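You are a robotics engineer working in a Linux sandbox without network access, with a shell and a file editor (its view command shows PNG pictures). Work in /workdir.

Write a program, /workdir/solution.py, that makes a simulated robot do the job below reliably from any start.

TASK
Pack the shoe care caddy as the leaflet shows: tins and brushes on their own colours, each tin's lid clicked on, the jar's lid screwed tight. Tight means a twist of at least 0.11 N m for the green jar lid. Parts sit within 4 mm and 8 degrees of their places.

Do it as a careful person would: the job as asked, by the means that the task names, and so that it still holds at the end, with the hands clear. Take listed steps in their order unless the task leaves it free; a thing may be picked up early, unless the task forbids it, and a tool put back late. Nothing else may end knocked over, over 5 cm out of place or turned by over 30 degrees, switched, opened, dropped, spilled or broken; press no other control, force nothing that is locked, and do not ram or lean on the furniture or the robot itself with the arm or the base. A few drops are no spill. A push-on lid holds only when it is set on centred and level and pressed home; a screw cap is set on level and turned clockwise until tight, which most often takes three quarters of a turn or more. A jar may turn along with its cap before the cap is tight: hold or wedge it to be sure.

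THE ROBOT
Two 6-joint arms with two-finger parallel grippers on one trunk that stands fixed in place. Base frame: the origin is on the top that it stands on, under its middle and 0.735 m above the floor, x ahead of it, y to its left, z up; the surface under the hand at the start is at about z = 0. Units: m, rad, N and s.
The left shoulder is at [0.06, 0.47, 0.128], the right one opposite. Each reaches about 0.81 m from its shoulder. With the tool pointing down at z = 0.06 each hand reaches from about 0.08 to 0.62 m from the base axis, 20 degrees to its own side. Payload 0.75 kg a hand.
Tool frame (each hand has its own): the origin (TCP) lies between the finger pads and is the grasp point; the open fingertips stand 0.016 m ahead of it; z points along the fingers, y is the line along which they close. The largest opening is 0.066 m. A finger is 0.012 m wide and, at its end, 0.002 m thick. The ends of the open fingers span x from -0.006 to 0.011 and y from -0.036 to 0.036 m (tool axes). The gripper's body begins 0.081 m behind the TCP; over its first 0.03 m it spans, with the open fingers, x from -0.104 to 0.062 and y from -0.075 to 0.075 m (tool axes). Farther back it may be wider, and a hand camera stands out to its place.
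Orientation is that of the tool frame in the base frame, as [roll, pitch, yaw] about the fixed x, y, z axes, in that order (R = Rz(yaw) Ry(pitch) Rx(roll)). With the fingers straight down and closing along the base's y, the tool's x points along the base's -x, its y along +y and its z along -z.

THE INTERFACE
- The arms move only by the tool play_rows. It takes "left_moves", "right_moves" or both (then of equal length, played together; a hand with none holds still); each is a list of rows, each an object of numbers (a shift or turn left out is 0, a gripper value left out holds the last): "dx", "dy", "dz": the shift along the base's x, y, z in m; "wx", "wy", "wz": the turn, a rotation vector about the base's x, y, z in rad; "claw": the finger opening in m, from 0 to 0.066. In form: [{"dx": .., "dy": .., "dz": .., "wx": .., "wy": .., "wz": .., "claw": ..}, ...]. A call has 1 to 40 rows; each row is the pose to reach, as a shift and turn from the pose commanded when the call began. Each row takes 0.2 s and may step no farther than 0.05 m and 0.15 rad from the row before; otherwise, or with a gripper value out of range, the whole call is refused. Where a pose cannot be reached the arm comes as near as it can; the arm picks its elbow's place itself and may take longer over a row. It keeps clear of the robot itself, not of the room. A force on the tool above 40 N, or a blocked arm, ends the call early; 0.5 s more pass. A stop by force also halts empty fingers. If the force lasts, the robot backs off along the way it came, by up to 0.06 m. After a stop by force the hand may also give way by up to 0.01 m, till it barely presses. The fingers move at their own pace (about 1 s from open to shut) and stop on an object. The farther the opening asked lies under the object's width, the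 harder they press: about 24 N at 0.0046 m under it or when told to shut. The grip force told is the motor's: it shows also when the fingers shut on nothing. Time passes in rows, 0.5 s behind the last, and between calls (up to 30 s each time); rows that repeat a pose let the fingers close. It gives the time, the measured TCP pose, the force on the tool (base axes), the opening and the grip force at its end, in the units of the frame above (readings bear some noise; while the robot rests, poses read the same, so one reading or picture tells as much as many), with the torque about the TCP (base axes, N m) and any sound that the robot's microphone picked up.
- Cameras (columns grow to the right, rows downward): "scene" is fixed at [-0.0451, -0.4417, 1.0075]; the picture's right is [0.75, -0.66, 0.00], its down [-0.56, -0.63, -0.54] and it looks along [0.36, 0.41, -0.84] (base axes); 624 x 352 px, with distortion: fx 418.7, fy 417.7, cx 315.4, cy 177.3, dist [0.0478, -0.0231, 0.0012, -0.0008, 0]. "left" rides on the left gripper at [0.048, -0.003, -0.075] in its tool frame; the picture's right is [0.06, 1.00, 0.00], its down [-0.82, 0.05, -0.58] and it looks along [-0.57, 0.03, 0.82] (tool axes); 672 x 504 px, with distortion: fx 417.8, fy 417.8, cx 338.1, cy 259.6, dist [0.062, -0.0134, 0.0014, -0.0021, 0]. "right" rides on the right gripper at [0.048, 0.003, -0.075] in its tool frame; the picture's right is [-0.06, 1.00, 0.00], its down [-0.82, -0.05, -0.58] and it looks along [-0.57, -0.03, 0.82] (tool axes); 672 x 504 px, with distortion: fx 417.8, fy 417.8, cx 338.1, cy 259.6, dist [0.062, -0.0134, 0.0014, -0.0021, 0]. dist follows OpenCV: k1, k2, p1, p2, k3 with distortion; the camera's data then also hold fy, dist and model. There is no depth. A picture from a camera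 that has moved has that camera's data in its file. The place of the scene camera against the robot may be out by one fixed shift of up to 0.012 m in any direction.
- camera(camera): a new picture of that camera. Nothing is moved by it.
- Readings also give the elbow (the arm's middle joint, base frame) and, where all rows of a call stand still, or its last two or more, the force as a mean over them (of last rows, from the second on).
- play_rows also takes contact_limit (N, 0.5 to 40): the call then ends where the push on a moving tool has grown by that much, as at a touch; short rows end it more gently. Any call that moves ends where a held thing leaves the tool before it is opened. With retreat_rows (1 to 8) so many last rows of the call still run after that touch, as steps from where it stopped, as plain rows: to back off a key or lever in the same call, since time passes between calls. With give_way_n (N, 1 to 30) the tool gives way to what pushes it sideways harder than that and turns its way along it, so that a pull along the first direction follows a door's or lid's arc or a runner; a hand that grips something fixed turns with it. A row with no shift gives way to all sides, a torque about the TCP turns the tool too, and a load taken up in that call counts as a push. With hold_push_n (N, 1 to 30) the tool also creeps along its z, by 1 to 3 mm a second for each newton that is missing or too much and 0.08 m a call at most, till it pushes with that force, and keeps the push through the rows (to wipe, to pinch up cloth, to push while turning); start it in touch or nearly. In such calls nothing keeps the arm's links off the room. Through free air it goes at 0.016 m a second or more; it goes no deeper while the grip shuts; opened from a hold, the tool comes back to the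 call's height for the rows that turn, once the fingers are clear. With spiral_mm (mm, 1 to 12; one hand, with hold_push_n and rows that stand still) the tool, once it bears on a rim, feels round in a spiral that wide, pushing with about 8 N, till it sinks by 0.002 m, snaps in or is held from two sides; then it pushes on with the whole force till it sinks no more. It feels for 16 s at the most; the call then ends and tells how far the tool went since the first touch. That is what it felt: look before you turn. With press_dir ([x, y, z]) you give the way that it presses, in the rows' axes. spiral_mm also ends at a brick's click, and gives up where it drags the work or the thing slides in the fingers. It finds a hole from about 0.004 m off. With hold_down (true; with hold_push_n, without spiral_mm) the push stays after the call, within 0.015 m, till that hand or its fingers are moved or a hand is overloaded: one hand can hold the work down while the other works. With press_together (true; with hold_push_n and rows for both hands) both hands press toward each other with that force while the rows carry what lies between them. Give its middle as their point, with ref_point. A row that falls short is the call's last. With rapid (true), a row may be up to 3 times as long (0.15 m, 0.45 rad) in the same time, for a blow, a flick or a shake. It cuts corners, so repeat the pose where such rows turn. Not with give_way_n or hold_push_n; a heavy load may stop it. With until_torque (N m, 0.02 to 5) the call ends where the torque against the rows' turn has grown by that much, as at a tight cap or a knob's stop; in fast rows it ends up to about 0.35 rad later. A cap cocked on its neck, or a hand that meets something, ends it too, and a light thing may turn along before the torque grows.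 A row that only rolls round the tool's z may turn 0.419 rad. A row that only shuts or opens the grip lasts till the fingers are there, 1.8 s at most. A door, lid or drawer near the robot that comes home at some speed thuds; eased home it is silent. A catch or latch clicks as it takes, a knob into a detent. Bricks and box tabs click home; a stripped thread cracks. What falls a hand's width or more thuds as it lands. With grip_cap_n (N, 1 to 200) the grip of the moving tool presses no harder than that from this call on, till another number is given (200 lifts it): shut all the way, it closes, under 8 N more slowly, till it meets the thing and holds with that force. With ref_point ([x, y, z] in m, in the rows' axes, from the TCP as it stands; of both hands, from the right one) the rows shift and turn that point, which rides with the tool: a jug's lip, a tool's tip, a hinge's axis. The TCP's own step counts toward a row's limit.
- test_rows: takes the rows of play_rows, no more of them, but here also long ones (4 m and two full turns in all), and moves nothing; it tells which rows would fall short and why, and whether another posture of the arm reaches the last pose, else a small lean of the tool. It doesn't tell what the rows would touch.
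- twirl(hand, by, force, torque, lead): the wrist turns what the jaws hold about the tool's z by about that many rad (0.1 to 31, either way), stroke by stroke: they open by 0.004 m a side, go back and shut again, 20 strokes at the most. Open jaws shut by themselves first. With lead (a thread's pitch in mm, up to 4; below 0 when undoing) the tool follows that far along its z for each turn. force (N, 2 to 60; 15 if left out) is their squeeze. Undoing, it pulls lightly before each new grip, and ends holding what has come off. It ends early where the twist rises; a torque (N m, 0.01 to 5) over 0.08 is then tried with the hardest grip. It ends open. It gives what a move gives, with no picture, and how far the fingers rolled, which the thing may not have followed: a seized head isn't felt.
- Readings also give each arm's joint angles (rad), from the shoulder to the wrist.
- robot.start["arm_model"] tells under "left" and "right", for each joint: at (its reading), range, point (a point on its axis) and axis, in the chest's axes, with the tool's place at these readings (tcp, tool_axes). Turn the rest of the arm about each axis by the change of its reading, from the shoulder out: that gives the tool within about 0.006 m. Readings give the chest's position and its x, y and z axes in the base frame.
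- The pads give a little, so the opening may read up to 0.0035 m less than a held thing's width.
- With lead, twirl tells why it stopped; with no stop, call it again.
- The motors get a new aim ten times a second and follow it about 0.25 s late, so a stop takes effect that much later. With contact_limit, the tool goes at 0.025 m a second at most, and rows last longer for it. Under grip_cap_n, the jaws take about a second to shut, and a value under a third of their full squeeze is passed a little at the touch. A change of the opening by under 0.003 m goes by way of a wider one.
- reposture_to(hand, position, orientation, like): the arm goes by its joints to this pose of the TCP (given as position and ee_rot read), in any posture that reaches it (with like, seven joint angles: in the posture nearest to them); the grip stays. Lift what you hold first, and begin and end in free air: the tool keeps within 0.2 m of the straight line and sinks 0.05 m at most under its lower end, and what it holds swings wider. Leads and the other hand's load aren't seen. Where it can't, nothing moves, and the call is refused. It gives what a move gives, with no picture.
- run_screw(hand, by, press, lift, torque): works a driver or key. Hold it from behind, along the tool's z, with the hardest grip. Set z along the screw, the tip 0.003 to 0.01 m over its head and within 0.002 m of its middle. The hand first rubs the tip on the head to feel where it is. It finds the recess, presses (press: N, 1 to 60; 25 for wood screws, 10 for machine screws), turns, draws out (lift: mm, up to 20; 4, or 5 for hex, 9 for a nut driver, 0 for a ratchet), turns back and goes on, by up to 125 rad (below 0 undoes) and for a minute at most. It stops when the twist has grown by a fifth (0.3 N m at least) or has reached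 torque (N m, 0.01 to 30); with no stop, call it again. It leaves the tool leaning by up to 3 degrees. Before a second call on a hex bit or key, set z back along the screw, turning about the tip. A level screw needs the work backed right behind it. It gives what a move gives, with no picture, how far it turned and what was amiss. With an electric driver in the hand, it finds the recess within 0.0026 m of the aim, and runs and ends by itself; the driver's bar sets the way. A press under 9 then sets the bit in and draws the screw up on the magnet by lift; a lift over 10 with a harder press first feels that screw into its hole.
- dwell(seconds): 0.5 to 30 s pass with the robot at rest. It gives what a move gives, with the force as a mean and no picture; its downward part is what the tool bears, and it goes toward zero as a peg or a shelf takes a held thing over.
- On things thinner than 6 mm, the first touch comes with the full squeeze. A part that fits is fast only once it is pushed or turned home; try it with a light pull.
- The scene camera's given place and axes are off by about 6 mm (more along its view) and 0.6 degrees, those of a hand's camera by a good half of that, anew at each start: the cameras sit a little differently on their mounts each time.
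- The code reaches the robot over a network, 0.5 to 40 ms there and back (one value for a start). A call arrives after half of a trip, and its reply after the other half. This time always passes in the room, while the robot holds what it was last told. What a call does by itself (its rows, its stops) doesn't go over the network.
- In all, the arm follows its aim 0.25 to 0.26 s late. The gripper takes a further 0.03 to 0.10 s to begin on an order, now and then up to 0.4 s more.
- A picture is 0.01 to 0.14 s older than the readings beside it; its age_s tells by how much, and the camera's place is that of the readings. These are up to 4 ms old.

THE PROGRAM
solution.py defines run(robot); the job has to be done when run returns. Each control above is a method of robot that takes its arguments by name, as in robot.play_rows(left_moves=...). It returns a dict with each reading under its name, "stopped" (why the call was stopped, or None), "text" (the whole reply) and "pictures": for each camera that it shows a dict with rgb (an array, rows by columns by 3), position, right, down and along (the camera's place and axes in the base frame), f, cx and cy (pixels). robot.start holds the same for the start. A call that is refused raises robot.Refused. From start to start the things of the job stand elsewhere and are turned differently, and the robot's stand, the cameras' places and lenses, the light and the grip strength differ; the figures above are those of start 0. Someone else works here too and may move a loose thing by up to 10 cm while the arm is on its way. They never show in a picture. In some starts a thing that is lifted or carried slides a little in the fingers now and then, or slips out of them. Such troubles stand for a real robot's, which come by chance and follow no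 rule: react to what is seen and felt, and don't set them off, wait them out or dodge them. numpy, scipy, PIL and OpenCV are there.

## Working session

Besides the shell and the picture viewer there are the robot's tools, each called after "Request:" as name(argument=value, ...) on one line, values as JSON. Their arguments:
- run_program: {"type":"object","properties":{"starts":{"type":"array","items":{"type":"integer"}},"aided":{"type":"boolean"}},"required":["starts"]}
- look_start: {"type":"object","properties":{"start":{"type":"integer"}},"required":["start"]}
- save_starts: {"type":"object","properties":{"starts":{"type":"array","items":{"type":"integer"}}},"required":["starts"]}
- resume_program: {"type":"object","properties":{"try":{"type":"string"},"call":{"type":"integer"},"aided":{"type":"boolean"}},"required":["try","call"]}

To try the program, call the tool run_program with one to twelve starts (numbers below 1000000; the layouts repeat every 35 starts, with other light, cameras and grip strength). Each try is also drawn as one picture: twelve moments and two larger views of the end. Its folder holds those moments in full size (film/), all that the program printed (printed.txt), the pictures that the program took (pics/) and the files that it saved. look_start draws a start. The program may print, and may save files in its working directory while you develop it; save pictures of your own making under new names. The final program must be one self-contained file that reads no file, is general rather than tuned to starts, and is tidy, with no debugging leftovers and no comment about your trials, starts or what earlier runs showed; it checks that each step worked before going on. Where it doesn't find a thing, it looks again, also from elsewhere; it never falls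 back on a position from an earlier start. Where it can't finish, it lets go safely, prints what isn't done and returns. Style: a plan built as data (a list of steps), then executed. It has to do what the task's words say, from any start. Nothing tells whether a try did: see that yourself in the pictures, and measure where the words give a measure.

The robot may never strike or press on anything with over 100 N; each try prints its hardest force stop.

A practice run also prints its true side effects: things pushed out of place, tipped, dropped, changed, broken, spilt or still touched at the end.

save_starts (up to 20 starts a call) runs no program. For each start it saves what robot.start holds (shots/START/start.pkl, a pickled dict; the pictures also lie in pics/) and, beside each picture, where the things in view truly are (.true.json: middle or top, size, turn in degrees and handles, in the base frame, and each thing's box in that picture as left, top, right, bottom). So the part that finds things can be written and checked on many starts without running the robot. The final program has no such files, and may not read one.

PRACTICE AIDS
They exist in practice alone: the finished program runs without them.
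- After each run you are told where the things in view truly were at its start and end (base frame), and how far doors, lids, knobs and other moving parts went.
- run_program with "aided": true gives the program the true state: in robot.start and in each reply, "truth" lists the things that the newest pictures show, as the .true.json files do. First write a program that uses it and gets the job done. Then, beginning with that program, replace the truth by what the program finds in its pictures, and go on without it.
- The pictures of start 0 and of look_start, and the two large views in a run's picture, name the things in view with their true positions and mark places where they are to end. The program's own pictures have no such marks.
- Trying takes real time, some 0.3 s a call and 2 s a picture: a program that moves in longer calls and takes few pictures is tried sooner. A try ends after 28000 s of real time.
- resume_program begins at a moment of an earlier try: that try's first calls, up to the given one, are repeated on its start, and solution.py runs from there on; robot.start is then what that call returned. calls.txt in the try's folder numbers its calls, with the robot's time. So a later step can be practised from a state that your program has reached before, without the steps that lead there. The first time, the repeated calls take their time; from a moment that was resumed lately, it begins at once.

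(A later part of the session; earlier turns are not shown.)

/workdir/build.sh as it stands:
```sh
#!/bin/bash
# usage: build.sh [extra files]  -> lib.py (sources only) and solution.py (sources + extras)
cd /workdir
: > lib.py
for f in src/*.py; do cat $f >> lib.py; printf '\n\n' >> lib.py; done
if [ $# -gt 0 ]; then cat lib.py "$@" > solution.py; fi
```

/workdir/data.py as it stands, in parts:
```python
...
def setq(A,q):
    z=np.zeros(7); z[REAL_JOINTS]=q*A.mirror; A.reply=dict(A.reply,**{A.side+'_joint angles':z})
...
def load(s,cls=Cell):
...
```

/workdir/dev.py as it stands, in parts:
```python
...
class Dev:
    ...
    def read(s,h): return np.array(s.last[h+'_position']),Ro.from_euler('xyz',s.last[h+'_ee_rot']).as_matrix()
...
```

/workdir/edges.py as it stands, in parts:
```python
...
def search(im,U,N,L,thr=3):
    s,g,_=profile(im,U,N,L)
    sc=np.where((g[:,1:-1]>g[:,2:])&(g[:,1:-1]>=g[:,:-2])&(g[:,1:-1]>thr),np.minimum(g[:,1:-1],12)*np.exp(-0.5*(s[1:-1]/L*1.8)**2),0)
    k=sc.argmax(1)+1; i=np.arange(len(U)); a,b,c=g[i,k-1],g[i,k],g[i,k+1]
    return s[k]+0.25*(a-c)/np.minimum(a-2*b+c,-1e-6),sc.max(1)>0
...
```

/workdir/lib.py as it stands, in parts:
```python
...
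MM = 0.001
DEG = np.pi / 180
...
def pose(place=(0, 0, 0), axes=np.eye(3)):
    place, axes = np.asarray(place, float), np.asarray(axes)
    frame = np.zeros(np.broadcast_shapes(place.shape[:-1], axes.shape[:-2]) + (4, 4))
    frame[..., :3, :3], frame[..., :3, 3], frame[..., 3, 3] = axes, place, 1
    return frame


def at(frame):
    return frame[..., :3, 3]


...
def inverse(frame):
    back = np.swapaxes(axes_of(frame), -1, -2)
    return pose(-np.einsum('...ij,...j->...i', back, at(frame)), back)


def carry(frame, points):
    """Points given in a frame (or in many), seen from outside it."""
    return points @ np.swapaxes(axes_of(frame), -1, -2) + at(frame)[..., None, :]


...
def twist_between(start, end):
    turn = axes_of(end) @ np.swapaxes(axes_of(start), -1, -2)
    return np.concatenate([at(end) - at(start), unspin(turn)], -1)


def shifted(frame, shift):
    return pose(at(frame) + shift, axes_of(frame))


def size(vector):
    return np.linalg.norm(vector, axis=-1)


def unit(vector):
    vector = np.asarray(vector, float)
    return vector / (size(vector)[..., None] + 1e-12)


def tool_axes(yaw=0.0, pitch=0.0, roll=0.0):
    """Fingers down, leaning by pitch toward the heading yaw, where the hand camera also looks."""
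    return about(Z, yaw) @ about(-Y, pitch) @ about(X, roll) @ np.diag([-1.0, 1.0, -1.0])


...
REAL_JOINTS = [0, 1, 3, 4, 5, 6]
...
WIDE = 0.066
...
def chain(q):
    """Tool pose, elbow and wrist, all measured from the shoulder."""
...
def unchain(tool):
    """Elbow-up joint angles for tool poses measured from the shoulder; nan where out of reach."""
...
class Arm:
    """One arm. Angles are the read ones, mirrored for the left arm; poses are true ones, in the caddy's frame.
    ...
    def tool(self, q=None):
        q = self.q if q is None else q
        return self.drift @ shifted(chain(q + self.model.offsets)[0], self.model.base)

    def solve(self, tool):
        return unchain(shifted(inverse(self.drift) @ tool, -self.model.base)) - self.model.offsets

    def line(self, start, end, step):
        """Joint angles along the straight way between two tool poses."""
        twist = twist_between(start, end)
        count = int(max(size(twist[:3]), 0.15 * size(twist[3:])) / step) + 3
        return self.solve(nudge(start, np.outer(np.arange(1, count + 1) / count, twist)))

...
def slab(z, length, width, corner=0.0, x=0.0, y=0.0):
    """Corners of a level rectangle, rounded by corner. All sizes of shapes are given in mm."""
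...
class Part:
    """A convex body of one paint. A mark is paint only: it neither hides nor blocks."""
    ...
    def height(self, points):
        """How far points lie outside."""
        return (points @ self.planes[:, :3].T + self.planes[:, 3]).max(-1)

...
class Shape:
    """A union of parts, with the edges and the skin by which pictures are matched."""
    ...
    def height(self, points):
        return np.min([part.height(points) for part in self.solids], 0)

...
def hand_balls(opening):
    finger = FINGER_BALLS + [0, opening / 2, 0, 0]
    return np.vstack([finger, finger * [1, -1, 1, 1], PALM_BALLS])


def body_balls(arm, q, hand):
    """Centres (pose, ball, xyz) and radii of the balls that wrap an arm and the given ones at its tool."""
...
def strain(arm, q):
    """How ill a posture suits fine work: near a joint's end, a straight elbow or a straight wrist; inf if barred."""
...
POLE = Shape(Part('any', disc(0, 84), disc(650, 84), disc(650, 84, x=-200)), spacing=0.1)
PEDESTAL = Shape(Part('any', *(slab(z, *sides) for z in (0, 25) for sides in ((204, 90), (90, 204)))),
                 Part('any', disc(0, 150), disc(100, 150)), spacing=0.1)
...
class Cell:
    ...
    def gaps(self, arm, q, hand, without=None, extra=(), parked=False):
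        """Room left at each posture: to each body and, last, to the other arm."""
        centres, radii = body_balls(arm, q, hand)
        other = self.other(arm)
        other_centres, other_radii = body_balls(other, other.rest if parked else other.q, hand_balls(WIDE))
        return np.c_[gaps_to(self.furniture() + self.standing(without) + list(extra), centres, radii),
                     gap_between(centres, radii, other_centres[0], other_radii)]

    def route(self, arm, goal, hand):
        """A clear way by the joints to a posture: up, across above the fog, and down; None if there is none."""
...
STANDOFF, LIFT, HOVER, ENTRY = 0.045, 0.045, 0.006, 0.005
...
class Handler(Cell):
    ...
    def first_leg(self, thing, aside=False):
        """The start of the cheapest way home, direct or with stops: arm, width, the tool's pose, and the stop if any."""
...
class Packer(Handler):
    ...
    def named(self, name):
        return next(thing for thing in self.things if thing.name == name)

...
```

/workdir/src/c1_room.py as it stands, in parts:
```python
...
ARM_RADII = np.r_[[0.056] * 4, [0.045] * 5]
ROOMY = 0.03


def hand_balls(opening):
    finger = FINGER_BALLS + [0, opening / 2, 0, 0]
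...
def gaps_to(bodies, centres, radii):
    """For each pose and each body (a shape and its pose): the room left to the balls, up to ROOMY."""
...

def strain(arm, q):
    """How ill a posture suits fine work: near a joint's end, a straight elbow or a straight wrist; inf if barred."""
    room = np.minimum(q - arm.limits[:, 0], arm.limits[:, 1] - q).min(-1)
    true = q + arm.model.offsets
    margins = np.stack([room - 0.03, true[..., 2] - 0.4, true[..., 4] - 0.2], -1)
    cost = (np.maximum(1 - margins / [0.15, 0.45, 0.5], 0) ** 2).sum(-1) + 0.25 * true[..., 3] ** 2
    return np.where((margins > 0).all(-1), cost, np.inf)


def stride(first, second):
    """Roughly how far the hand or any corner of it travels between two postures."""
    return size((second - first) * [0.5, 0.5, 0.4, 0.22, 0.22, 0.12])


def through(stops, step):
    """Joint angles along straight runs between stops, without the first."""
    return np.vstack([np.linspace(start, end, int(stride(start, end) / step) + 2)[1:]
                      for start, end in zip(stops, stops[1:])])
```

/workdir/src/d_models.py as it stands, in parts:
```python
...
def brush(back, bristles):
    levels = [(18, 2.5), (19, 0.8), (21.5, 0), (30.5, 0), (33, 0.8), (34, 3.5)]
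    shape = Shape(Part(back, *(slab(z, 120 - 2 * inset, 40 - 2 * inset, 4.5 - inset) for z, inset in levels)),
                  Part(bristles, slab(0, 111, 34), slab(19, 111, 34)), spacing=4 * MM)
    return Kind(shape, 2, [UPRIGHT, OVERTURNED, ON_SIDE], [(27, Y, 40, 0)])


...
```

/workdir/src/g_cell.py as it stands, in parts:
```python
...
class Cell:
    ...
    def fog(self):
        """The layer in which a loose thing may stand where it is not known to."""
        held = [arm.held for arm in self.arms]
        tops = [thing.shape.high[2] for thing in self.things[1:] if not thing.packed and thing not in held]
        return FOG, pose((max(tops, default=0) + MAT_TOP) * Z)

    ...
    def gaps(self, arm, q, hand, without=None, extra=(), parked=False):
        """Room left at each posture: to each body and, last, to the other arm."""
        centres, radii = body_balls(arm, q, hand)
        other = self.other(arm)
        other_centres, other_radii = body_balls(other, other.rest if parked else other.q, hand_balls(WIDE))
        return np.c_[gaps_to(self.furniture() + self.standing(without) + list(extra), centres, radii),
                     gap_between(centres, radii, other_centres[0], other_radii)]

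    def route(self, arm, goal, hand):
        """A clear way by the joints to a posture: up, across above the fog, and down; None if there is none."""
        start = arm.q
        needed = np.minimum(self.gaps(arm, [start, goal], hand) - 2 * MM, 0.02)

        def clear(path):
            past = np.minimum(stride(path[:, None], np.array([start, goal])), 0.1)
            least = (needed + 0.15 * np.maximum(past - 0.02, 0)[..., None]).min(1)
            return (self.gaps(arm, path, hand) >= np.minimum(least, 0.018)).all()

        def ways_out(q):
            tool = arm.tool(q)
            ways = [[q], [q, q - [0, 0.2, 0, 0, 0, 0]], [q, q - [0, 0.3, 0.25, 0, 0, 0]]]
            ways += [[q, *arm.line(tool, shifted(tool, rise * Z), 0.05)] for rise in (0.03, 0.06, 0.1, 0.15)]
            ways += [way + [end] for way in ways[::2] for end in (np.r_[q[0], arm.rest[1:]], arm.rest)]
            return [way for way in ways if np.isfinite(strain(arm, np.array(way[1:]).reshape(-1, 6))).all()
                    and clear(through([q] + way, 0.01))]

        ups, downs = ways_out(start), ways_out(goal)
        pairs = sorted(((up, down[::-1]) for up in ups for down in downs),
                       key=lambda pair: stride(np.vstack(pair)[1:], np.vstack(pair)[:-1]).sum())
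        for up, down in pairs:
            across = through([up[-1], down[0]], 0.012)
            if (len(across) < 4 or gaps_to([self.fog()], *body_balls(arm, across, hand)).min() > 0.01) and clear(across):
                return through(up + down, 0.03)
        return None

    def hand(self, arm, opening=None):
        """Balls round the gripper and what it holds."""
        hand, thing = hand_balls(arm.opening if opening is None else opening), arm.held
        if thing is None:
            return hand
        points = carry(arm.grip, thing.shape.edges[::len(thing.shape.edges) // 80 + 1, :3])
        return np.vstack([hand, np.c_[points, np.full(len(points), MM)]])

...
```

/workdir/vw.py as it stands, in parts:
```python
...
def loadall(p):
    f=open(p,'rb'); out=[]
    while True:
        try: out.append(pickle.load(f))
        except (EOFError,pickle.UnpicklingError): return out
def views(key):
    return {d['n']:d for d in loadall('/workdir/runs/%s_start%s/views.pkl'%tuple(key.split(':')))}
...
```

```bash
cd /workdir && python3 - <<'E'
from vw import *
for k,rng in (('37',range(106,111)),('59',range(828,833))):
    L=loadall('runs/019_start%s/log.pkl'%k)
    for i in rng:
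        n,kw,r=L[i]; m=kw.get('left_moves'); print(k,i,n,len(m or []), np.array(r['left_position'])*1e3, np.array(r['left_joint angles'])[REAL_JOINTS]*100, r['left_ft_force'], r['left_opening'])
    print(r['text'][:700])
import json
T=json.load(open('truth_all.json')); print([t['name'] for t in T['26']])
E
```

```text
37 106 play_rows 12 [199.  501.8  45.1] [-26.9 -49.2 269.1   3.7 100.  -44.7] [-1.2, -2.4, -1.5] 0.0659
37 107 play_rows 15 [202.6 501.   39.2] [-26.  -46.8 269.8   4.2  95.6 -43.3] [0.5, 0.1, 11.8] 0.0658
37 108 play_rows 15 [202.5 501.   39.1] [-26.  -46.8 270.    4.2  95.6 -43.3] [1.2, 0.0, 11.7] 0.0658
37 109 play_rows 15 [199.1 499.8  41.8] [-26.4 -47.3 269.3   4.4  98.8 -43.3] [3.9, -2.8, 11.0] 0.0659
37 110 play_rows 15 [198.2 499.4  42.8] [-25.7 -48.3 269.5   4.   99.7 -42.9] [3.6, -1.5, 12.0] 0.0659
t: 310.6
left_position: [0.1982, 0.4994, 0.0428]
left_ee_rot: [-3.086, -0.045, 2.989]
left_ft_force: [3.6, -1.5, 12.0]
left_moment: [-0.23, 0.64, 0.1]
left_opening: 0.0659
left_grip_force: 0.0
left_joint angles: [-0.257, -0.483, 0.0, 2.695, 0.04, 0.997, -0.429]
left_elbow: [-0.024, 0.4481, 0.421]
left hand out of reach, approached as far as the arm can: row 8 (row 8: the arm would meet the robot's body; short by 0.004 m and 0.0 rad)
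right_position: [0.3671, -0.3742, 0.3228]
right_ee_rot: [3.113, 0.075, -2.838]
right_ft_force: [0.1, 0.9, 0.4]
right_moment: [0.04, 0.01, 0.01]
right_opening: 0.0659
right_grip_force: 0.1
right_joint angles: [0.284, -0.131, 0.0, 1.401, 0.031, 1.796, -0.014]
right
59 828 play_rows 12 [190.7 349.7  49.4] [  70.2  -43.6  263.5    4.9   90.4 -231.1] [0.4, -0.7, 3.5] 0.0661
59 829 play_rows 15 [190.4 350.8  47.7] [  70.   -43.3  264.1    4.5   89.9 -230. ] [0.2, 1.3, 4.3] 0.0661
59 830 play_rows 15 [190.2 350.9  47.6] [  70.   -43.3  264.1    4.5   89.9 -230. ] [0.6, 0.6, 3.6] 0.0661
59 831 play_rows 15 [187.6 353.3  47.2] [  69.8  -43.3  264.1    4.4   91.8 -230.2] [-3.6, 1.5, 2.2] 0.0661
59 832 play_rows 15 [188.  352.8  49.5] [  70.   -43.3  263.2    4.5   93.  -230. ] [-0.2, 2.1, 3.8] 0.0661
t: 2147.2
left_position: [0.188, 0.3528, 0.0495]
left_ee_rot: [3.109, 0.019, 0.168]
left_ft_force: [-0.2, 2.1, 3.8]
left_moment: [0.2, 0.29, -0.01]
left_opening: 0.0661
left_grip_force: 0.1
left_joint angles: [0.7, -0.433, 0.0, 2.632, 0.045, 0.93, -2.3]
left_elbow: [0.0052, 0.5159, 0.4248]
left hand out of reach, approached as far as the arm can: row 6 (row 6: the arm would meet the robot's body; short by 0.003 m and 0.0 rad)
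right_position: [0.3655, -0.3752, 0.3156]
right_ee_rot: [-3.14, 0.096, -2.836]
right_ft_force: [0.4, 0.5, 0.2]
right_moment: [-0.01, 0.01, 0.03]
right_opening: 0.0479
right_grip_force: 0.1
right_joint angles: [0.302, -0.157, 0.0, 1.456, -0.002, 1.749, -0.005]
right_elbo
['red wax tin', 'blue wax tin', 'yellow wax tin', 'shoe cream jar', 'black travel brush', 'beige travel brush', 'dauber brush', 'dauber brush', 'suede eraser', 'proofing stick', 'red wax lid', 'blue wax lid', 'yellow wax lid', 'green jar lid', 'shoe care caddy', 'blue work board']
```

```bash
cd /workdir && cat > exp9.py <<'E'
import pickle
def run(robot):
    A=Arm(robot,'left'); T0=shifted(chain(A.q)[0],A.shoulder); out=[]; dice=np.random.default_rng(1)
    print(A.shoulder)
    for i in range(260):
        pole=i%4==3
        c=np.zeros(3) if pole else A.shoulder*[1,1,0]
        phi=dice.uniform(-10,100)*DEG if pole else dice.uniform(-110,30)*DEG
        z=dice.choice([.015,.03,.06,.1]); pitch=dice.choice([0,0,15,30,45,-15,-30])*DEG; yaw=dice.uniform(-np.pi,np.pi)
        R=tool_axes(yaw,pitch); u=np.array([np.cos(phi),np.sin(phi),0])
        Ts=pose(c+np.outer(np.linspace(.25,.04,36),u)+z*Z,R)
        q=unchain(shifted(Ts,-A.shoulder)); ok=np.isfinite(strain(A,q)); 
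        if not ok[:8].all(): continue
        n=np.argmin(np.r_[ok,False]); Ts=Ts[:n]; q=q[:n]
        mid=shifted(chain(np.linspace(A.q,q[0],5)[1:-1])[0],A.shoulder)
        tw=twist_between(T0,np.concatenate([mid,Ts]))
        try: r=robot.test_rows(left_moves=[dict(zip(('dx','dy','dz','wx','wy','wz'),map(float,t))) for t in tw])
        except robot.Refused as e: print('refused',e); continue
        out.append((Ts,q,r['text']))
        if len(out)<3: print({k:v for k,v in r.items() if k!='pictures'})
    pickle.dump((out,A.shoulder,robot.start['arm_model']),open('probe.pkl','wb'))
E
./build.sh exp9.py
```

```text
(no output)
```

Request:
run_program(starts=[26], aided=true)

```text
start 26: the program ran to its end; ended at 7 s after 242 calls; force stops 0; side effects: none; picture: runs/020_start26/film.png
truly, at the start (base frame, m): red wax tin middle [0.342, 0.468, 0.019], turned -139.0 degrees; blue wax tin middle [0.193, 0.131, 0.016], turned 33.0 degrees; yellow wax tin middle [0.416, 0.341, 0.019], turned -109.0 degrees; shoe cream jar middle [0.539, 0.417, 0.03], turned -87.0 degrees; black travel brush middle [0.204, -0.192, 0.025], turned 130.0 degrees; beige travel brush middle [0.358, -0.331, 0.025], turned 83.0 degrees; dauber brush middle [0.539, -0.268, 0.052], turned -25.0 degrees; dauber brush middle [0.459, -0.396, 0.06], turned -16.0 degrees; suede eraser middle [0.221, -0.314, 0.037], turned 145.0 degrees; proofing stick middle [0.579, -0.33, 0.013], turned -90.0 degrees; red wax lid middle [0.256, 0.332, 0.013], turned 44.0 degrees; blue wax lid middle [0.237, 0.453, 0.013], turned -140.0 degrees; yellow wax lid middle [0.341, 0.244, 0.013], turned -89.0 degrees; green jar lid middle [0.459, 0.422, 0.015], turned 88.0 degrees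; shoe care caddy middle [0.358, 0.042, 0.031], turned -90.0 degrees; blue work board middle [0.367, 0.042, 0.004], turned -90.0 degrees
truly, at the end (base frame, m): red wax tin middle [0.342, 0.468, 0.019], turned -139.0 degrees; blue wax tin middle [0.193, 0.131, 0.016], turned 33.0 degrees; yellow wax tin middle [0.416, 0.341, 0.019], turned -109.0 degrees; shoe cream jar middle [0.539, 0.417, 0.03], turned -87.0 degrees; black travel brush middle [0.204, -0.192, 0.025], turned 130.0 degrees; beige travel brush middle [0.358, -0.331, 0.025], turned 83.0 degrees; dauber brush middle [0.539, -0.268, 0.052], turned -25.0 degrees; dauber brush middle [0.459, -0.396, 0.06], turned -16.0 degrees; suede eraser middle [0.221, -0.314, 0.037], turned 145.0 degrees; proofing stick middle [0.579, -0.33, 0.013], turned -90.0 degrees; red wax lid middle [0.256, 0.332, 0.013], turned 44.0 degrees; blue wax lid middle [0.237, 0.453, 0.013], turned -140.0 degrees; yellow wax lid middle [0.341, 0.244, 0.013], turned -89.0 degrees; green jar lid middle [0.459, 0.422, 0.015], turned 88.0 degrees; shoe care caddy middle [0.358, 0.042, 0.031], turned -90.0 degrees; blue work board middle [0.367, 0.042, 0.004], turned -90.0 degrees
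 31, 32, 33, 34, 35, 36, 37, 38, 39 (row 15: the arm would meet the robot's body; short by 0.006 m and 0.0 rad; no clear posture reaches the last pose from here)", 'truth': [{'name': 'red wax tin', 'centre': [0.342, 0.468, 0.019], 'size': [0.05, 0.05, 0.022], 'yaw': -139.0, 'tilt': 0, 'foot_top_z': [0.008, 0.03]}, {'name': 'blue wax tin', 'centre': [0.193, 0.131, 0.016], 'size': [0.05, 0.05, 0.022], 'yaw': 33.0, 'tilt': 13, 'foot_top_z': [-0.002, 0.034]}, {'name': 'yellow wax tin', 'centre': [0.416, 0.341, 0.019], 'size': [0.05, 0.05, 0.022], 'yaw': -109.0, 'tilt': 0, 'foot_top_z': [0.008, 0.03]}, {'name': 'shoe cream jar', 'centre': [0.539, 0.417, 0.03], 'size': [0.044, 0.044, 0.049], 'yaw': -87.0, 'tilt': 16, 'foot_top_z': [0.0, 0.06]}, {'name': 'black travel brush', 'centre': [0.204, -0.192, 0.025], 'size': [0.12, 0.04, 0.034], 'yaw': 130.0, 'tilt': 9, 'foot_top_z': [-0.001, 0.05]}, {'name': 'beige travel brush', 'centre': [0.358, -0.331, 0.025], 'size': [0.12, 0.04, 0.034], 'yaw': 83.0, 'tilt': 0, 'foot_top_z': [0.008, 0.042]}, {'name': 'dauber brush', 'centre': [0.539, -0.268, 0.052], 'size': [0.026, 0.026, 0.104], 'yaw': -25.0, 'tilt': 0, 'foot_top_z': [0.0, 0.104]}, {'name': 'dauber brush', 'centre': [0.459, -0.396, 0.06], 'size': [0.026, 0.026, 0.104], 'yaw': -16.0, 'tilt': 0, 'foot_top_z': [0.008, 0.112]}, {'name': 'suede eraser', 'centre': [0.221, -0.314, 0.037], 'size': [0.04, 0.02, 0.058], 'yaw': 145.0, 'tilt': 0, 'foot_top_z': [0.008, 0.066]}, {'name': 'proofing stick', 'centre': [0.579, -0.33, 0.013], 'size': [0.026, 0.026, 0.078], 'yaw': -90.0, 'tilt': 90, 'foot_top_z': [-0.003, 0.028]}, {'name': 'red wax lid', 'centre': [0.256, 0.332, 0.013], 'size': [0.054, 0.054, 0.01], 'yaw': 44.0, 'tilt': 0, 'foot_top_z': [0.008, 0.018]}, {'name': 'blue wax lid', 'centre':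 [0.237, 0.453, 0.013], 'size': [0.054, 0.054, 0.01], 'yaw': -140.0, 'tilt': 0, 'foot_top_z': [0.008, 0.018]}, {'name': 'yellow wax lid', 'centre': [0.341, 0.244, 0.013], 'size': [0.054, 0.054, 0.01], 'yaw': -89.0, 'tilt': 0, 'foot_top_z': [0.008, 0.018]}, {'name': 'green jar lid', 'centre': [0.459, 0.422, 0.015], 'size': [0.041, 0.041, 0.014], 'yaw': 88.0, 'tilt': 0, 'foot_top_z': [0.008, 0.022]}, {'name': 'shoe care caddy', 'centre': [0.358, 0.042, 0.031], 'size': [0.32, 0.194, 0.046], 'yaw': -90.0, 'tilt': 0, 'foot_top_z': [0.008, 0.054]}, {'name': 'blue work board', 'centre': [0.367, 0.042, 0.004], 'size': [0.88, 0.32, 0.008], 'yaw': -90.0, 'tilt': 0, 'foot_top_z': [0.0, 0.008]}]}
```

```bash
cd /workdir && python3 - <<'E'
from vw import *
import re,collections
out,sh,am=pickle.load(open('runs/020_start26/probe.pkl','rb')); print(len(out),sh,out[0][2][:300])
print(collections.Counter(re.sub(r'[\d.]+','#',m) for o in out for m in re.findall(r'\(row \d+: ([^;]*)',o[2])))
E
```

```text
242 [0.1 0.5 0.1] left hand would fall short: row 28, 29, 30, 31, 32, 33, 34, 35, 36, 37, 38, 39 (row 28: the arm would meet the robot's body; short by 0.008 m and 0.0 rad; no clear posture reaches the last pose from here)
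Counter({"the arm would meet the robot's body": 195, 'joint # at its end (# is at the shoulder)': 39})
```

View /workdir/runs/020_start26/film.png

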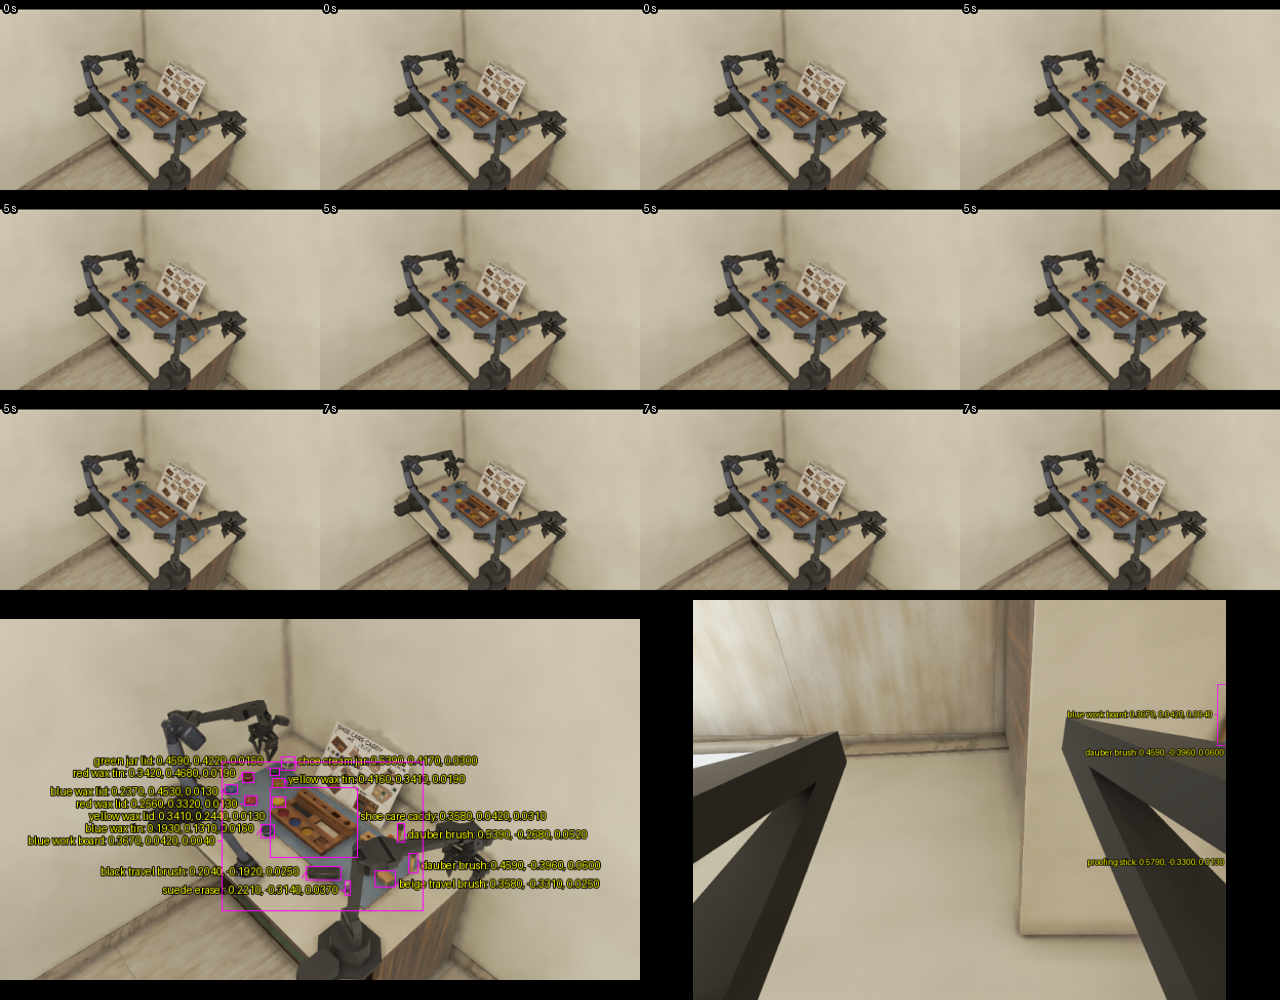

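```bash
cd /workdir && cat > sc.py <<'E'
from vw import *
import re
out,sh,am=pickle.load(open('runs/020_start26/probe.pkl','rb'))
class A: 
    class model: offsets=np.zeros(6); base=sh
B=[]
for Ts,q,t in out:
    m=re.search(r'\(row (\d+): the arm would meet the robot.s body; short by ([\d.]+)',t)
    if not m: continue
    i=int(m[1])-4
    if i<0 or i>=len(q): continue
    pole=abs(at(Ts[-1])[1]-sh[1])>.25 and size(at(Ts[0])[:2])<.251 
    u=unit(at(Ts[0])-at(Ts[1])); T=shifted(Ts[i],u*float(m[2])) if i else Ts[0]
    B.append((pole,i,T,unchain(shifted(T,-sh))))
if __name__=='__main__':
  hand=hand_balls(WIDE)
  for pole in (0,1):
    rows=[]
    for p,i,T,q in B:
        if p!=pole or i==0: continue
        c,r=body_balls(A,q,hand); S,F=(POLE,np.eye(4)) if pole else (PEDESTAL,pose(sh*[1,1,0]))
        g=S.height(carry(inverse(F),c[0]))-r; k=g.argmin(); rel=c[0,k]-at(F)
        rows.append((g[k]*1e3,k,size(rel[:2])*1e3,rel[2]*1e3,np.degrees(np.arctan2(rel[1],rel[0])),q[2]*100))
    rows=np.array(sorted(rows)); print(pole,len(rows),np.percentile(rows[:,0],[0,10,50,90,100])); print(rows[::-max(len(rows)//16,1)].round().astype(int))
  print(len(hand),[(i,(b*1e3).round().astype(int).tolist()) for i,b in enumerate(hand) if i>=56][::3],sum(i==0 for p,i,T,q in B))
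E
python3 sc.py
```

```text
0 157 [-21.5  -6.7  13.   20.8  30.2]
[[  30   69  128   87 -103  274]
 [  21    1  127   47  -34  246]
 [  20   69  118  114  -43  267]
 [  19   56  117  132  -32  262]
 [  18   28  131   44  -24  255]
 [  18    1  127   44  -72  264]
 [  17   73   42  153   35  280]
 [  15   21  129   50    6  267]
 [  14   30  121   16  -35  263]
 [  12   11  128   14   24  262]
 [  10   18   91  119  -99  272]
 [   9   53  135   50   21  259]
 [   7   48  125   40  -62  262]
 [   3   69  101  103  -79  285]
 [  -1   70   97  100  -22  285]
 [  -5   10   73   97   30  263]
 [  -7   37   71   96   46  269]
 [  -9    6   68   91  -19  266]]
1 37 [-64.3 -52.5 -31.6 -12.5   8.1]
[[  8   0  51   5  47 196]
 [ -8  56  64 120 117 206]
 [-13  62  52 105  61 205]
 [-16  63  49  72  32 193]
 [-19  63  46  99   4 183]
 [-24  62  41 102  77 186]
 [-26  69  39 114  54 152]
 [-28  75  58 223  15 159]
 [-31  75  60 203 112 176]
 [-32  75  70 188 130 175]
 [-35  56  30 190  99 181]
 [-38  56  27 132  12 136]
 [-39  73  39 113  20 157]
 [-41  70  24 155  27 175]
 [-42  73  41 214 120 188]
 [-43  75  42 253  21 155]
 [-50  75  36 253 -42 133]
 [-59  73  18 174  23 182]
 [-64  75  22 293  51 149]]
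76 [(56, [-12, -63, -90, 23]), (59, [-12, 0, -90, 23]), (62, [-12, 63, -90, 23]), (65, [10, -21, -90, 23]), (68, [10, 42, -90, 23]), (71, [-13, 0, -115, 38]), (74, [0, 0, -155, 40])] 1
```

```bash
cd /workdir && cat > sc2.py <<'E'
from sc import *
from scipy.optimize import minimize
hand=hand_balls(WIDE); Ts=np.array([T for p,i,T,q in B if not p and i>0]); P=carry(shifted(Ts,-sh*[1,1,0]),hand[:,:3])*1e3; r=hand[:,3]*1e3
rad=size(P[...,:2]); z=P[...,2]
def gap(x):
    return np.min([np.maximum(rad-R,z-H) for R,H in np.reshape(x,(-1,2))],0).__sub__(r).min(1)
def f(x):
    g=gap(x); return np.where(g>0,g*12,-g).mean()
best=min((minimize(f,np.array([125,50,95,130])+np.random.randn(4)*8,method='Nelder-Mead') for _ in range(12)),key=lambda o:o.fun)
print(best.x,np.percentile(gap(best.x),[0,10,25,50,75,90,97,100]))
for x in ([127,50,97,140],):print(np.percentile(gap(np.array(x)),[0,10,25,50,75,90,97,100]))
g=gap(best.x); k=np.argsort(g)
for i in list(k[:6])+list(k[-4:]):
    gg=np.min([np.maximum(rad[i]-R,z[i]-H) for R,H in best.x.reshape(-1,2)],0)-r; j=gg.argmin(); print(g[i].round(),j,rad[i,j].round(),z[i,j].round(),np.degrees(np.arctan2(P[i,j,1],P[i,j,0])).round(),Ts[i][:3,2]*100)
import json
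T=json.load(open('truth_all.json')); d=[]
for k,v in T.items():
    for t in v:
        c=np.array(t['centre']); d.append((round(min(np.hypot(c[0]-.06,abs(c[1])-.47),9)*1e3),k,t['name'],c[2]))
print(sorted(d)[:22])
E
python3 sc2.py
```

```text
[118.   65.5  88.7 121.3] [-35.1 -22.  -15.8  -7.4  -2.1  -0.3   1.1   4.5]
[-44.  -33.9 -24.5 -12.1  -6.1  -3.6  -0.5   7.8]
-35.0 73 90.0 113.0 -27.0 [ 32.9  37.6 -86.6]
-35.0 70 76.0 110.0 -73.0 [ 33.8 -36.8 -86.6]
-25.0 9 67.0 96.0 -18.0 [   0.    0. -100.]
-25.0 70 87.0 100.0 -46.0 [   0.    0. -100.]
-24.0 37 68.0 96.0 0.0 [   0.    0. -100.]
-24.0 39 68.0 99.0 -2.0 [-21.7  14.2 -96.6]
2.0 53 128.0 84.0 -36.0 [-39.2 -58.8 -70.7]
3.0 2 123.0 50.0 -34.0 [-37.2  33.4 -86.6]
4.0 46 102.0 126.0 13.0 [-29.6 -40.3 -86.6]
4.0 21 104.0 135.0 -131.0 [   0.    0. -100.]
[(125, '6', 'dauber brush', np.float64(0.06)), (137, '11', 'shoe cream jar', np.float64(0.03)), (140, '2', 'yellow wax tin', np.float64(0.011)), (140, '37', 'yellow wax tin', np.float64(0.011)), (147, '18', 'suede eraser', np.float64(0.037)), (148, '22', 'suede eraser', np.float64(0.037)), (151, '2', 'yellow wax lid', np.float64(0.012)), (151, '32', 'blue wax tin', np.float64(0.019)), (151, '37', 'yellow wax lid', np.float64(0.012)), (152, '15', 'blue wax lid', np.float64(0.005)), (153, '28', 'yellow wax lid', np.float64(0.011)), (153, '29', 'proofing stick', np.float64(0.013)), (157, '20', 'blue wax lid', np.float64(0.013)), (157, '22', 'red wax lid', np.float64(0.012)), (158, '1', 'red wax tin', np.float64(0.019)), (158, '30', 'yellow wax tin', np.float64(0.019)), (158, '36', 'red wax tin', np.float64(0.019)), (167, '33', 'red wax tin', np.float64(0.019)), (168, '10', 'green jar lid', np.float64(0.011)), (168, '6', 'yellow wax lid', np.float64(0.011)), (169, '27', 'proofing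 stick', np.float64(0.013)), (169, '7', 'blue wax lid', np.float64(0.013))]
```

```bash
cd /workdir && cat > rt.py <<'E'
from vw import *
import data,lib,time
lib.note=lambda *a:None
def state(key,n,side):
    C=data.load(0,Packer); d=views(key)[n]; by={t.name:t for t in C.things}
    for nm,F in d['others']+[(d['name'],d['frame'])]: by[nm].frame=F
    for A in C.arms:
        A.model.errors=np.zeros(15); A.model.first_base=A.shoulder-d['off']
        data.setq(A,A.solve(d['tool']) if A.side==side else A.rest)
    A=C.arms[side=='right']; A.reply[side+'_opening']=d['opening']; return C,A
if __name__=='__main__':
  for key,n,side in (('019:37',max(n for n,d in views('019:37').items() if 'dauber' in d['name']),'left'),('019:42',86,'right')):
    C,A=state(key,n,side); h=C.hand(A); print(key,n,A.q*100,at(A.tool())*1e3,A.tool()[:3,2]*100,strain(A,A.q)); print(C.gaps(A,A.q,h)*1e3,'\n',C.gaps(A,A.rest,h)*1e3)
    t=time.time(); r=C.route(A,A.rest,h); print(None if r is None else len(r),time.time()-t)
E
python3 rt.py; grep -B6 -m1 "no clear way" runs/019_start37/notes.txt | cut -c1-150;  grep -B3 -m1 "no clear way" runs/019_start42/notes.txt | cut -c1-150
```

```text
019:37 83 [-33.5 -16.5 146.7   5.  170.    3.3] [ 14.  329.9 315.6] [ 14.8   0.1 -98.9] 0.0006244467602779418
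[[30. 30. 30. 30. 30. 30. 30. 30. 30. 30. 30. 30. 30. 30. 30. 30. 30. 30. 30. 30. 30. 30. 30.]] 
 [[30. 30. 30. 30. 30. 30. 30. 30. 30. 30. 30. 30. 30. 30. 30. 30. 30. 30. 30. 30. 30. 30. 30.]]
1 0.044469356536865234
019:42 86 [200.5  45.5 192.2 -54.9 168.4 271.9] [-311.4 -236.7   53.5] [ 76.1 -40.8 -50.5] 0.07544043963030987
[[30. 30. 30. 30. 30. 30. 30. 30. 30. 30. 30. 30. 30.  8. 30. 30. 30. 30. 30. 30. 30. 30. 30.]] 
 [[30. 30. 30. 30. 30. 30. 30. 30. 30. 30. 30. 30. 30. 30. 30. 30. 30. 30. 30. 30. 30. 30. 30.]]
None 0.1474606990814209
  65   196   lower 27.00 miss [  0.2   0.8 -29.1  -3.    0.5   0. ] tool [ 0.2  0.8 -1.3]
  67   200     held p4 first dauber cad 0.82 sh 0.56 od 2.76 move [  0.7   0.8   0.1   8.6 -10.7  15.8] err [0.5 1.  0.2] tilt 1/0
  67   200   down [ -0.2  -1.5  -0.2 -10.9  13.9   0. ]
  70   205     refit p5 first dauber cad 0.77 sh 0.76 od 2.29 move [-0.5 -0.   0.7  4.4  7.  -0.7] err [0.4 0.7 0.8] tilt 1/0
  70   205 STEP place second dauber
  70   205 LEG second dauber right 1.60 from [143.2 -73.9   7.9] z [ 68.3  18.7 -70.7] to home
  70   205 TROUBLE no clear way
 411  1064     refit p86 black brush cad 0.69 sh 0.62 od 0.78 move [  3.   -0.4  -0.8   1.  -15.7  25.2] err [ 5.2 -3.5 -1.1] tilt 1/0
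 412  1067 STEP place black brush
 412  1067 LEG black brush right 1.66 from [-266.6 -260.5   -1.1] z [ 44.9 -24.1 -86.1] to home
 412  1067 TROUBLE no clear way
```

```bash
cd /workdir && cat > rt2.py <<'E'
from rt import *
C,A=state('019:37',5,'left'); h=C.hand(A); print(A.q*100,at(A.tool())*1e3,A.tool()[:3,2]*100,strain(A,A.q)); print(C.gaps(A,A.q,h)*1e3); r=C.route(A,A.rest,h); print(None if r is None else len(r))
th=C.named('second dauber'); print(at(th.frame)*1e3); R,w,tool,stop,c=C.first_leg(th); data.setq(A,A.rest); g=R.solve(tool@pose(-STANDOFF*Z)); print(R.side,g*100,C.gaps(R,g,C.hand(R))*1e3); r=C.route(R,g,C.hand(R)); print(None if r is None else len(r))
print(A.limits*100)
E
python3 rt2.py; sed -n '/^ *70 /p' runs/019_start37/notes.txt | grep LEG | cut -c1-130 | uniq | head
```

```text
[-101.8   72.9  104.9   68.6  176.6  106.4] [ 53.9  94.1 109.2] [ 34.7  62.1 -70.3] 0.11753558554751758
[[30.  30.  30.  30.  30.  30.  30.  30.  12.8 30.  30.  30.  30.  30.  30.  30.  30.  30.  30.  30.  30.  30.  30.  30. ]]
None
[143.2 -73.9   7.9]
right [  97.4   45.2  141.9  -72.8   76.3 -202.6] [[30.  30.  30.  30.  30.  30.  30.  30.  30.  26.7 30.  30.  30.  30.  30.  30.  30.  30.  30.  30.  30.  30.  30.  30. ]]
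21
[[-305.4  305.4]
 [-181.5  122.2]
 [   3.5  310.7]
 [-305.4  305.4]
 [-183.3  219.9]
 [-305.4  305.4]]
  70   205 LEG second dauber right 1.60 from [143.2 -73.9   7.9] z [ 68.3  18.7 -70.7] to home
  70   205 LEG horn right 1.56 from [  94.2 -340.6   12.4] z [  2.4  70.9 -70.4] to home
  70   205 LEG eraser right 0.64 from [  49.6 -429.2    8. ] z [-15.3  20.9 -96.6] to home
  70   205 LEG stick right 1.89 from [-159.8 -231.9   13. ] z [ 71.    0.9 -70.4] to home
  70   205 LEG black brush right 1.18 from [-156.8 -399.9    6.8] z [-25.2 -31.5 -91.5] to home
  70   205 LEG beige brush right 0.70 from [ -39.5 -371.1    7. ] z [  2.6   2.8 -99.9] to home
  70   205 LEG red tin left 0.40 from [ 25.1 331.7   8.2] z [  -0.   -0. -100.] to home
```

```bash
cd /workdir && python3 - <<'E'
def sub(p,a,b,n=1):
    s=open(p).read(); assert s.count(a)>=1,(p,a); open(p,'w').write(s.replace(a,b) if n==0 else s.replace(a,b,n))
sub('src/d_models.py','''    levels = [(18, 2.5), (19, 0.8), (21.5, 0), (30.5, 0), (33, 0.8), (34, 3.5)]
    shape = Shape(Part(back, *(slab(z, 120 - 2 * inset, 40 - 2 * inset, 4.5 - inset) for z, inset in levels)),
                  Part(bristles, slab(0, 111, 34), slab(19, 111, 34)), spacing=4 * MM)''','''    levels = [(18.4, 4), (19.6, 1.2), (22.5, 0.1), (28, 0.1), (31, 0.85), (33.2, 2.9), (34, 5.6)]
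    shape = Shape(Part(back, *(slab(z, 120 - 2 * inset, 40 - 2 * inset, 6.6 - inset) for z, inset in levels)),
                  Part(bristles, slab(0, 111, 32.8), slab(19, 111, 32.8)), spacing=4 * MM)''')
sub('src/c1_room.py','''def strain(arm, q):''','''def guard_gap(q, hand):
    """For each pose: the room left before the robot bars the hand from its pedestal, which it does by its readings."""
    centres = carry(chain(np.atleast_2d(q))[0], hand[:, :3])
    gaps = [np.maximum(size(centres[..., :2]) - radius, centres[..., 2] - top) for radius, top in GUARD]
    return (np.min(gaps, 0) - hand[:, 3]).min(1).clip(None, ROOMY)


def strain(arm, q):''')
sub('src/c1_room.py','''ROOMY = 0.03
''','''ROOMY = 0.03
GUARD = [(0.113, -0.065), (0.084, -0.01)]
LEVERS = np.array([0.5, 0.5, 0.4, 0.22, 0.22, 0.12])
''')
sub('src/c1_room.py','(second - first) * [0.5, 0.5, 0.4, 0.22, 0.22, 0.12]','(second - first) * LEVERS')
sub('src/g_cell.py','''to each body and, last, to the other arm."""''','''to each body, to the other arm and to the robot's guard."""''')
sub('src/g_cell.py','''other_centres[0], other_radii)]''','''other_centres[0], other_radii), guard_gap(q, hand)]''')
s=open('src/g_cell.py').read(); a=s.index('    def route('); b=s.index('    def hand(self')
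s=s[:a]+'''    def escape(self, arm, q, hand, dice):
        """Short steps from a posture that gain room first and height next, picked from random ones."""
        way = [q]
        for _ in range(9):
            steps = way[-1] + 0.02 * unit(dice.normal(size=(150, 6))) / LEVERS
            merit = 4 * self.gaps(arm, steps, hand).min(1) + at(arm.tool(steps))[:, 2] - 0.02 * strain(arm, steps)
            way.append(steps[merit.argmax()])
        return way

    def route(self, arm, goal, hand):
        """A clear way by the joints to a posture: up, across above the fog, and down; None if there is none."""
        start, dice = arm.q, np.random.default_rng(0)
        needed = np.minimum(self.gaps(arm, [start, goal], hand) - 2 * MM, 0.02)

        def clear(path):
            past = np.minimum(stride(path[:, None], np.array([start, goal])), 0.1)
            least = (needed + 0.15 * np.maximum(past - 0.02, 0)[..., None]).min(1)
            return (self.gaps(arm, path, hand) >= np.minimum(least, margin)).all()

        def ways_out(q):
            tool = arm.tool(q)
            ways = [[q], [q, q - [0, 0.2, 0, 0, 0, 0]], [q, q - [0, 0.3, 0.25, 0, 0, 0]]]
            ways += [[q, *arm.line(tool, shifted(tool, rise * Z), 0.05)] for rise in (0.03, 0.06, 0.1, 0.15)]
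            if margin < 0.018:
                way = self.escape(arm, q, hand, dice)
                ways += [way[:3], way[:5], way[:7], way]
            ways += [way + [end] for way in ways[::2] for end in (np.r_[q[0], arm.rest[1:]], arm.rest)]
            return [way for way in ways if np.isfinite(strain(arm, np.array(way[1:]).reshape(-1, 6))).all()
                    and clear(through([q] + way, 0.01))]

        for margin in (0.018, 0.015, 0.01, 0.005):
            ups, downs = ways_out(start), ways_out(goal)
            pairs = sorted(((up, down[::-1]) for up in ups for down in downs),
                           key=lambda pair: stride(np.vstack(pair)[1:], np.vstack(pair)[:-1]).sum())
            for up, down in pairs:
                across = through([up[-1], down[0]], 0.012)
                above = len(across) < 4 or gaps_to([self.fog()], *body_balls(arm, across, hand)).min() > 0.01
                if above and clear(across):
                    return through(up + down, 0.03)
        return None

'''+s[b:]
open('src/g_cell.py','w').write(s)
E
./build.sh; python3 rt2.py | sed -n '3p;7p'; python3 rt.py | tail -1
python3 - <<'E'
import re,glob,collections,numpy as np
np.set_printoptions(linewidth=200,suppress=True,precision=1)
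S=collections.defaultdict(list)
for p in glob.glob('/workdir/runs/019*/notes.txt'):
    for l in open(p):
        m=re.search(r'(refit|held|review) p\d+ (.*) cad ([\d.]+) sh ([\d.]+) od ([-\d.]+).*err \[(.*)\] tilt (\d+)/(\d+)',l)
        if m: S[m[2].split()[-1] if 'jar lid'!=m[2] else 'jlid',m[1]].append([float(m[4]),float(m[5]),*map(float,m[6].split()),abs(int(m[7])-int(m[8]))])
for k in sorted(S):
    a=np.array(S[k]); print(k,len(a),'share p10/50',np.percentile(a[:,0]*100,[10,50]),'xy p50/90',np.percentile(np.hypot(a[:,2],a[:,3]),[50,90]),'z p10/50/90',np.percentile(a[:,4],[10,50,90]),'tilt90',np.percentile(a[:,5],90))
E
```

```text
25
[[-305.4  305.4]
47 1.2111790180206299
('brush', 'held') 51 share p10/50 [32. 81.] xy p50/90 [2.4 4.5] z p10/50/90 [-2.9 -1.2  2.7] tilt90 1.0
('brush', 'refit') 15 share p10/50 [70.2 92. ] xy p50/90 [1.9 6.3] z p10/50/90 [-4.  -1.4 -0.3] tilt90 4.6
('brush', 'review') 2 share p10/50 [78. 78.] xy p50/90 [0.7 0.7] z p10/50/90 [-1.  -0.9 -0.9] tilt90 0.0
('dauber', 'held') 133 share p10/50 [47. 72.] xy p50/90 [0.5 1. ] z p10/50/90 [-0.8  0.2  1. ] tilt90 1.0
('dauber', 'refit') 76 share p10/50 [61.5 70. ] xy p50/90 [0.5 0.9] z p10/50/90 [-0.2  0.   0.9] tilt90 1.0
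('dauber', 'review') 5 share p10/50 [78.6 82. ] xy p50/90 [0.6 0.8] z p10/50/90 [0.2 0.2 0.3] tilt90 0.0
('eraser', 'held') 17 share p10/50 [83.2 89. ] xy p50/90 [0.6 1. ] z p10/50/90 [-0.5  0.9  1.6] tilt90 1.0
('eraser', 'refit') 8 share p10/50 [88.7 96. ] xy p50/90 [0.9 1.4] z p10/50/90 [0.1 0.9 1.5] tilt90 1.2999999999999998
('eraser', 'review') 2 share p10/50 [85.6 88. ] xy p50/90 [0.5 0.6] z p10/50/90 [0.3 0.3 0.4] tilt90 0.9
('horn', 'held') 64 share p10/50 [42.6 56.5] xy p50/90 [12.3 23.9] z p10/50/90 [-6.7 -0.2  4.4] tilt90 24.0
('horn', 'refit') 18 share p10/50 [25.1 55.5] xy p50/90 [ 2.3 32. ] z p10/50/90 [-1.8  1.6 49. ] tilt90 80.9
('horn', 'review') 1 share p10/50 [76. 76.] xy p50/90 [0.6 0.6] z p10/50/90 [0.6 0.6 0.6] tilt90 0.0
('jar', 'held') 18 share p10/50 [97. 97.] xy p50/90 [0.6 1. ] z p10/50/90 [0.  0.2 0.8] tilt90 0.0
('jar', 'refit') 6 share p10/50 [93.  94.5] xy p50/90 [0.4 0.7] z p10/50/90 [-0.2 -0.1  0.2] tilt90 0.5
('jlid', 'held') 10 share p10/50 [69.9 76. ] xy p50/90 [0.9 1.6] z p10/50/90 [-2.1 -1.4 -0.7] tilt90 1.0
('jlid', 'refit') 118 share p10/50 [69.7 78. ] xy p50/90 [0.7 1.1] z p10/50/90 [-2.  -0.2  0.5] tilt90 4.0
('jlid', 'review') 3 share p10/50 [75. 79.] xy p50/90 [0.3 0.6] z p10/50/90 [-0.5 -0.3 -0.3] tilt90 3.8
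('lid', 'held') 22 share p10/50 [71. 77.] xy p50/90 [0.5 0.8] z p10/50/90 [-0.3  0.2  0.6] tilt90 1.0
('lid', 'refit') 38 share p10/50 [84.  91.5] xy p50/90 [0.5 0.9] z p10/50/90 [-0.3  0.   0.5] tilt90 1.0
('lid', 'review') 8 share p10/50 [80.7 88.5] xy p50/90 [0.5 0.8] z p10/50/90 [0.1 0.3 0.4] tilt90 1.2999999999999998
('stick', 'held') 12 share p10/50 [93.1 98. ] xy p50/90 [0.7 1. ] z p10/50/90 [-0.4  0.8  1.6] tilt90 1.0
('stick', 'refit') 6 share p10/50 [91.5 98.5] xy p50/90 [0.5 0.8] z p10/50/90 [-0.5  0.6  1.1] tilt90 1.0
('stick', 'review') 2 share p10/50 [93. 93.] xy p50/90 [0.4 0.6] z p10/50/90 [0. 0. 0.] tilt90 1.0
('tin', 'held') 39 share p10/50 [71.6 80. ] xy p50/90 [0.6 1.2] z p10/50/90 [-0.3  0.2  0.7] tilt90 1.0
('tin', 'refit') 22 share p10/50 [84.  89.5] xy p50/90 [0.5 1.2] z p10/50/90 [-0.5  0.   0.2] tilt90 0.9000000000000021
```

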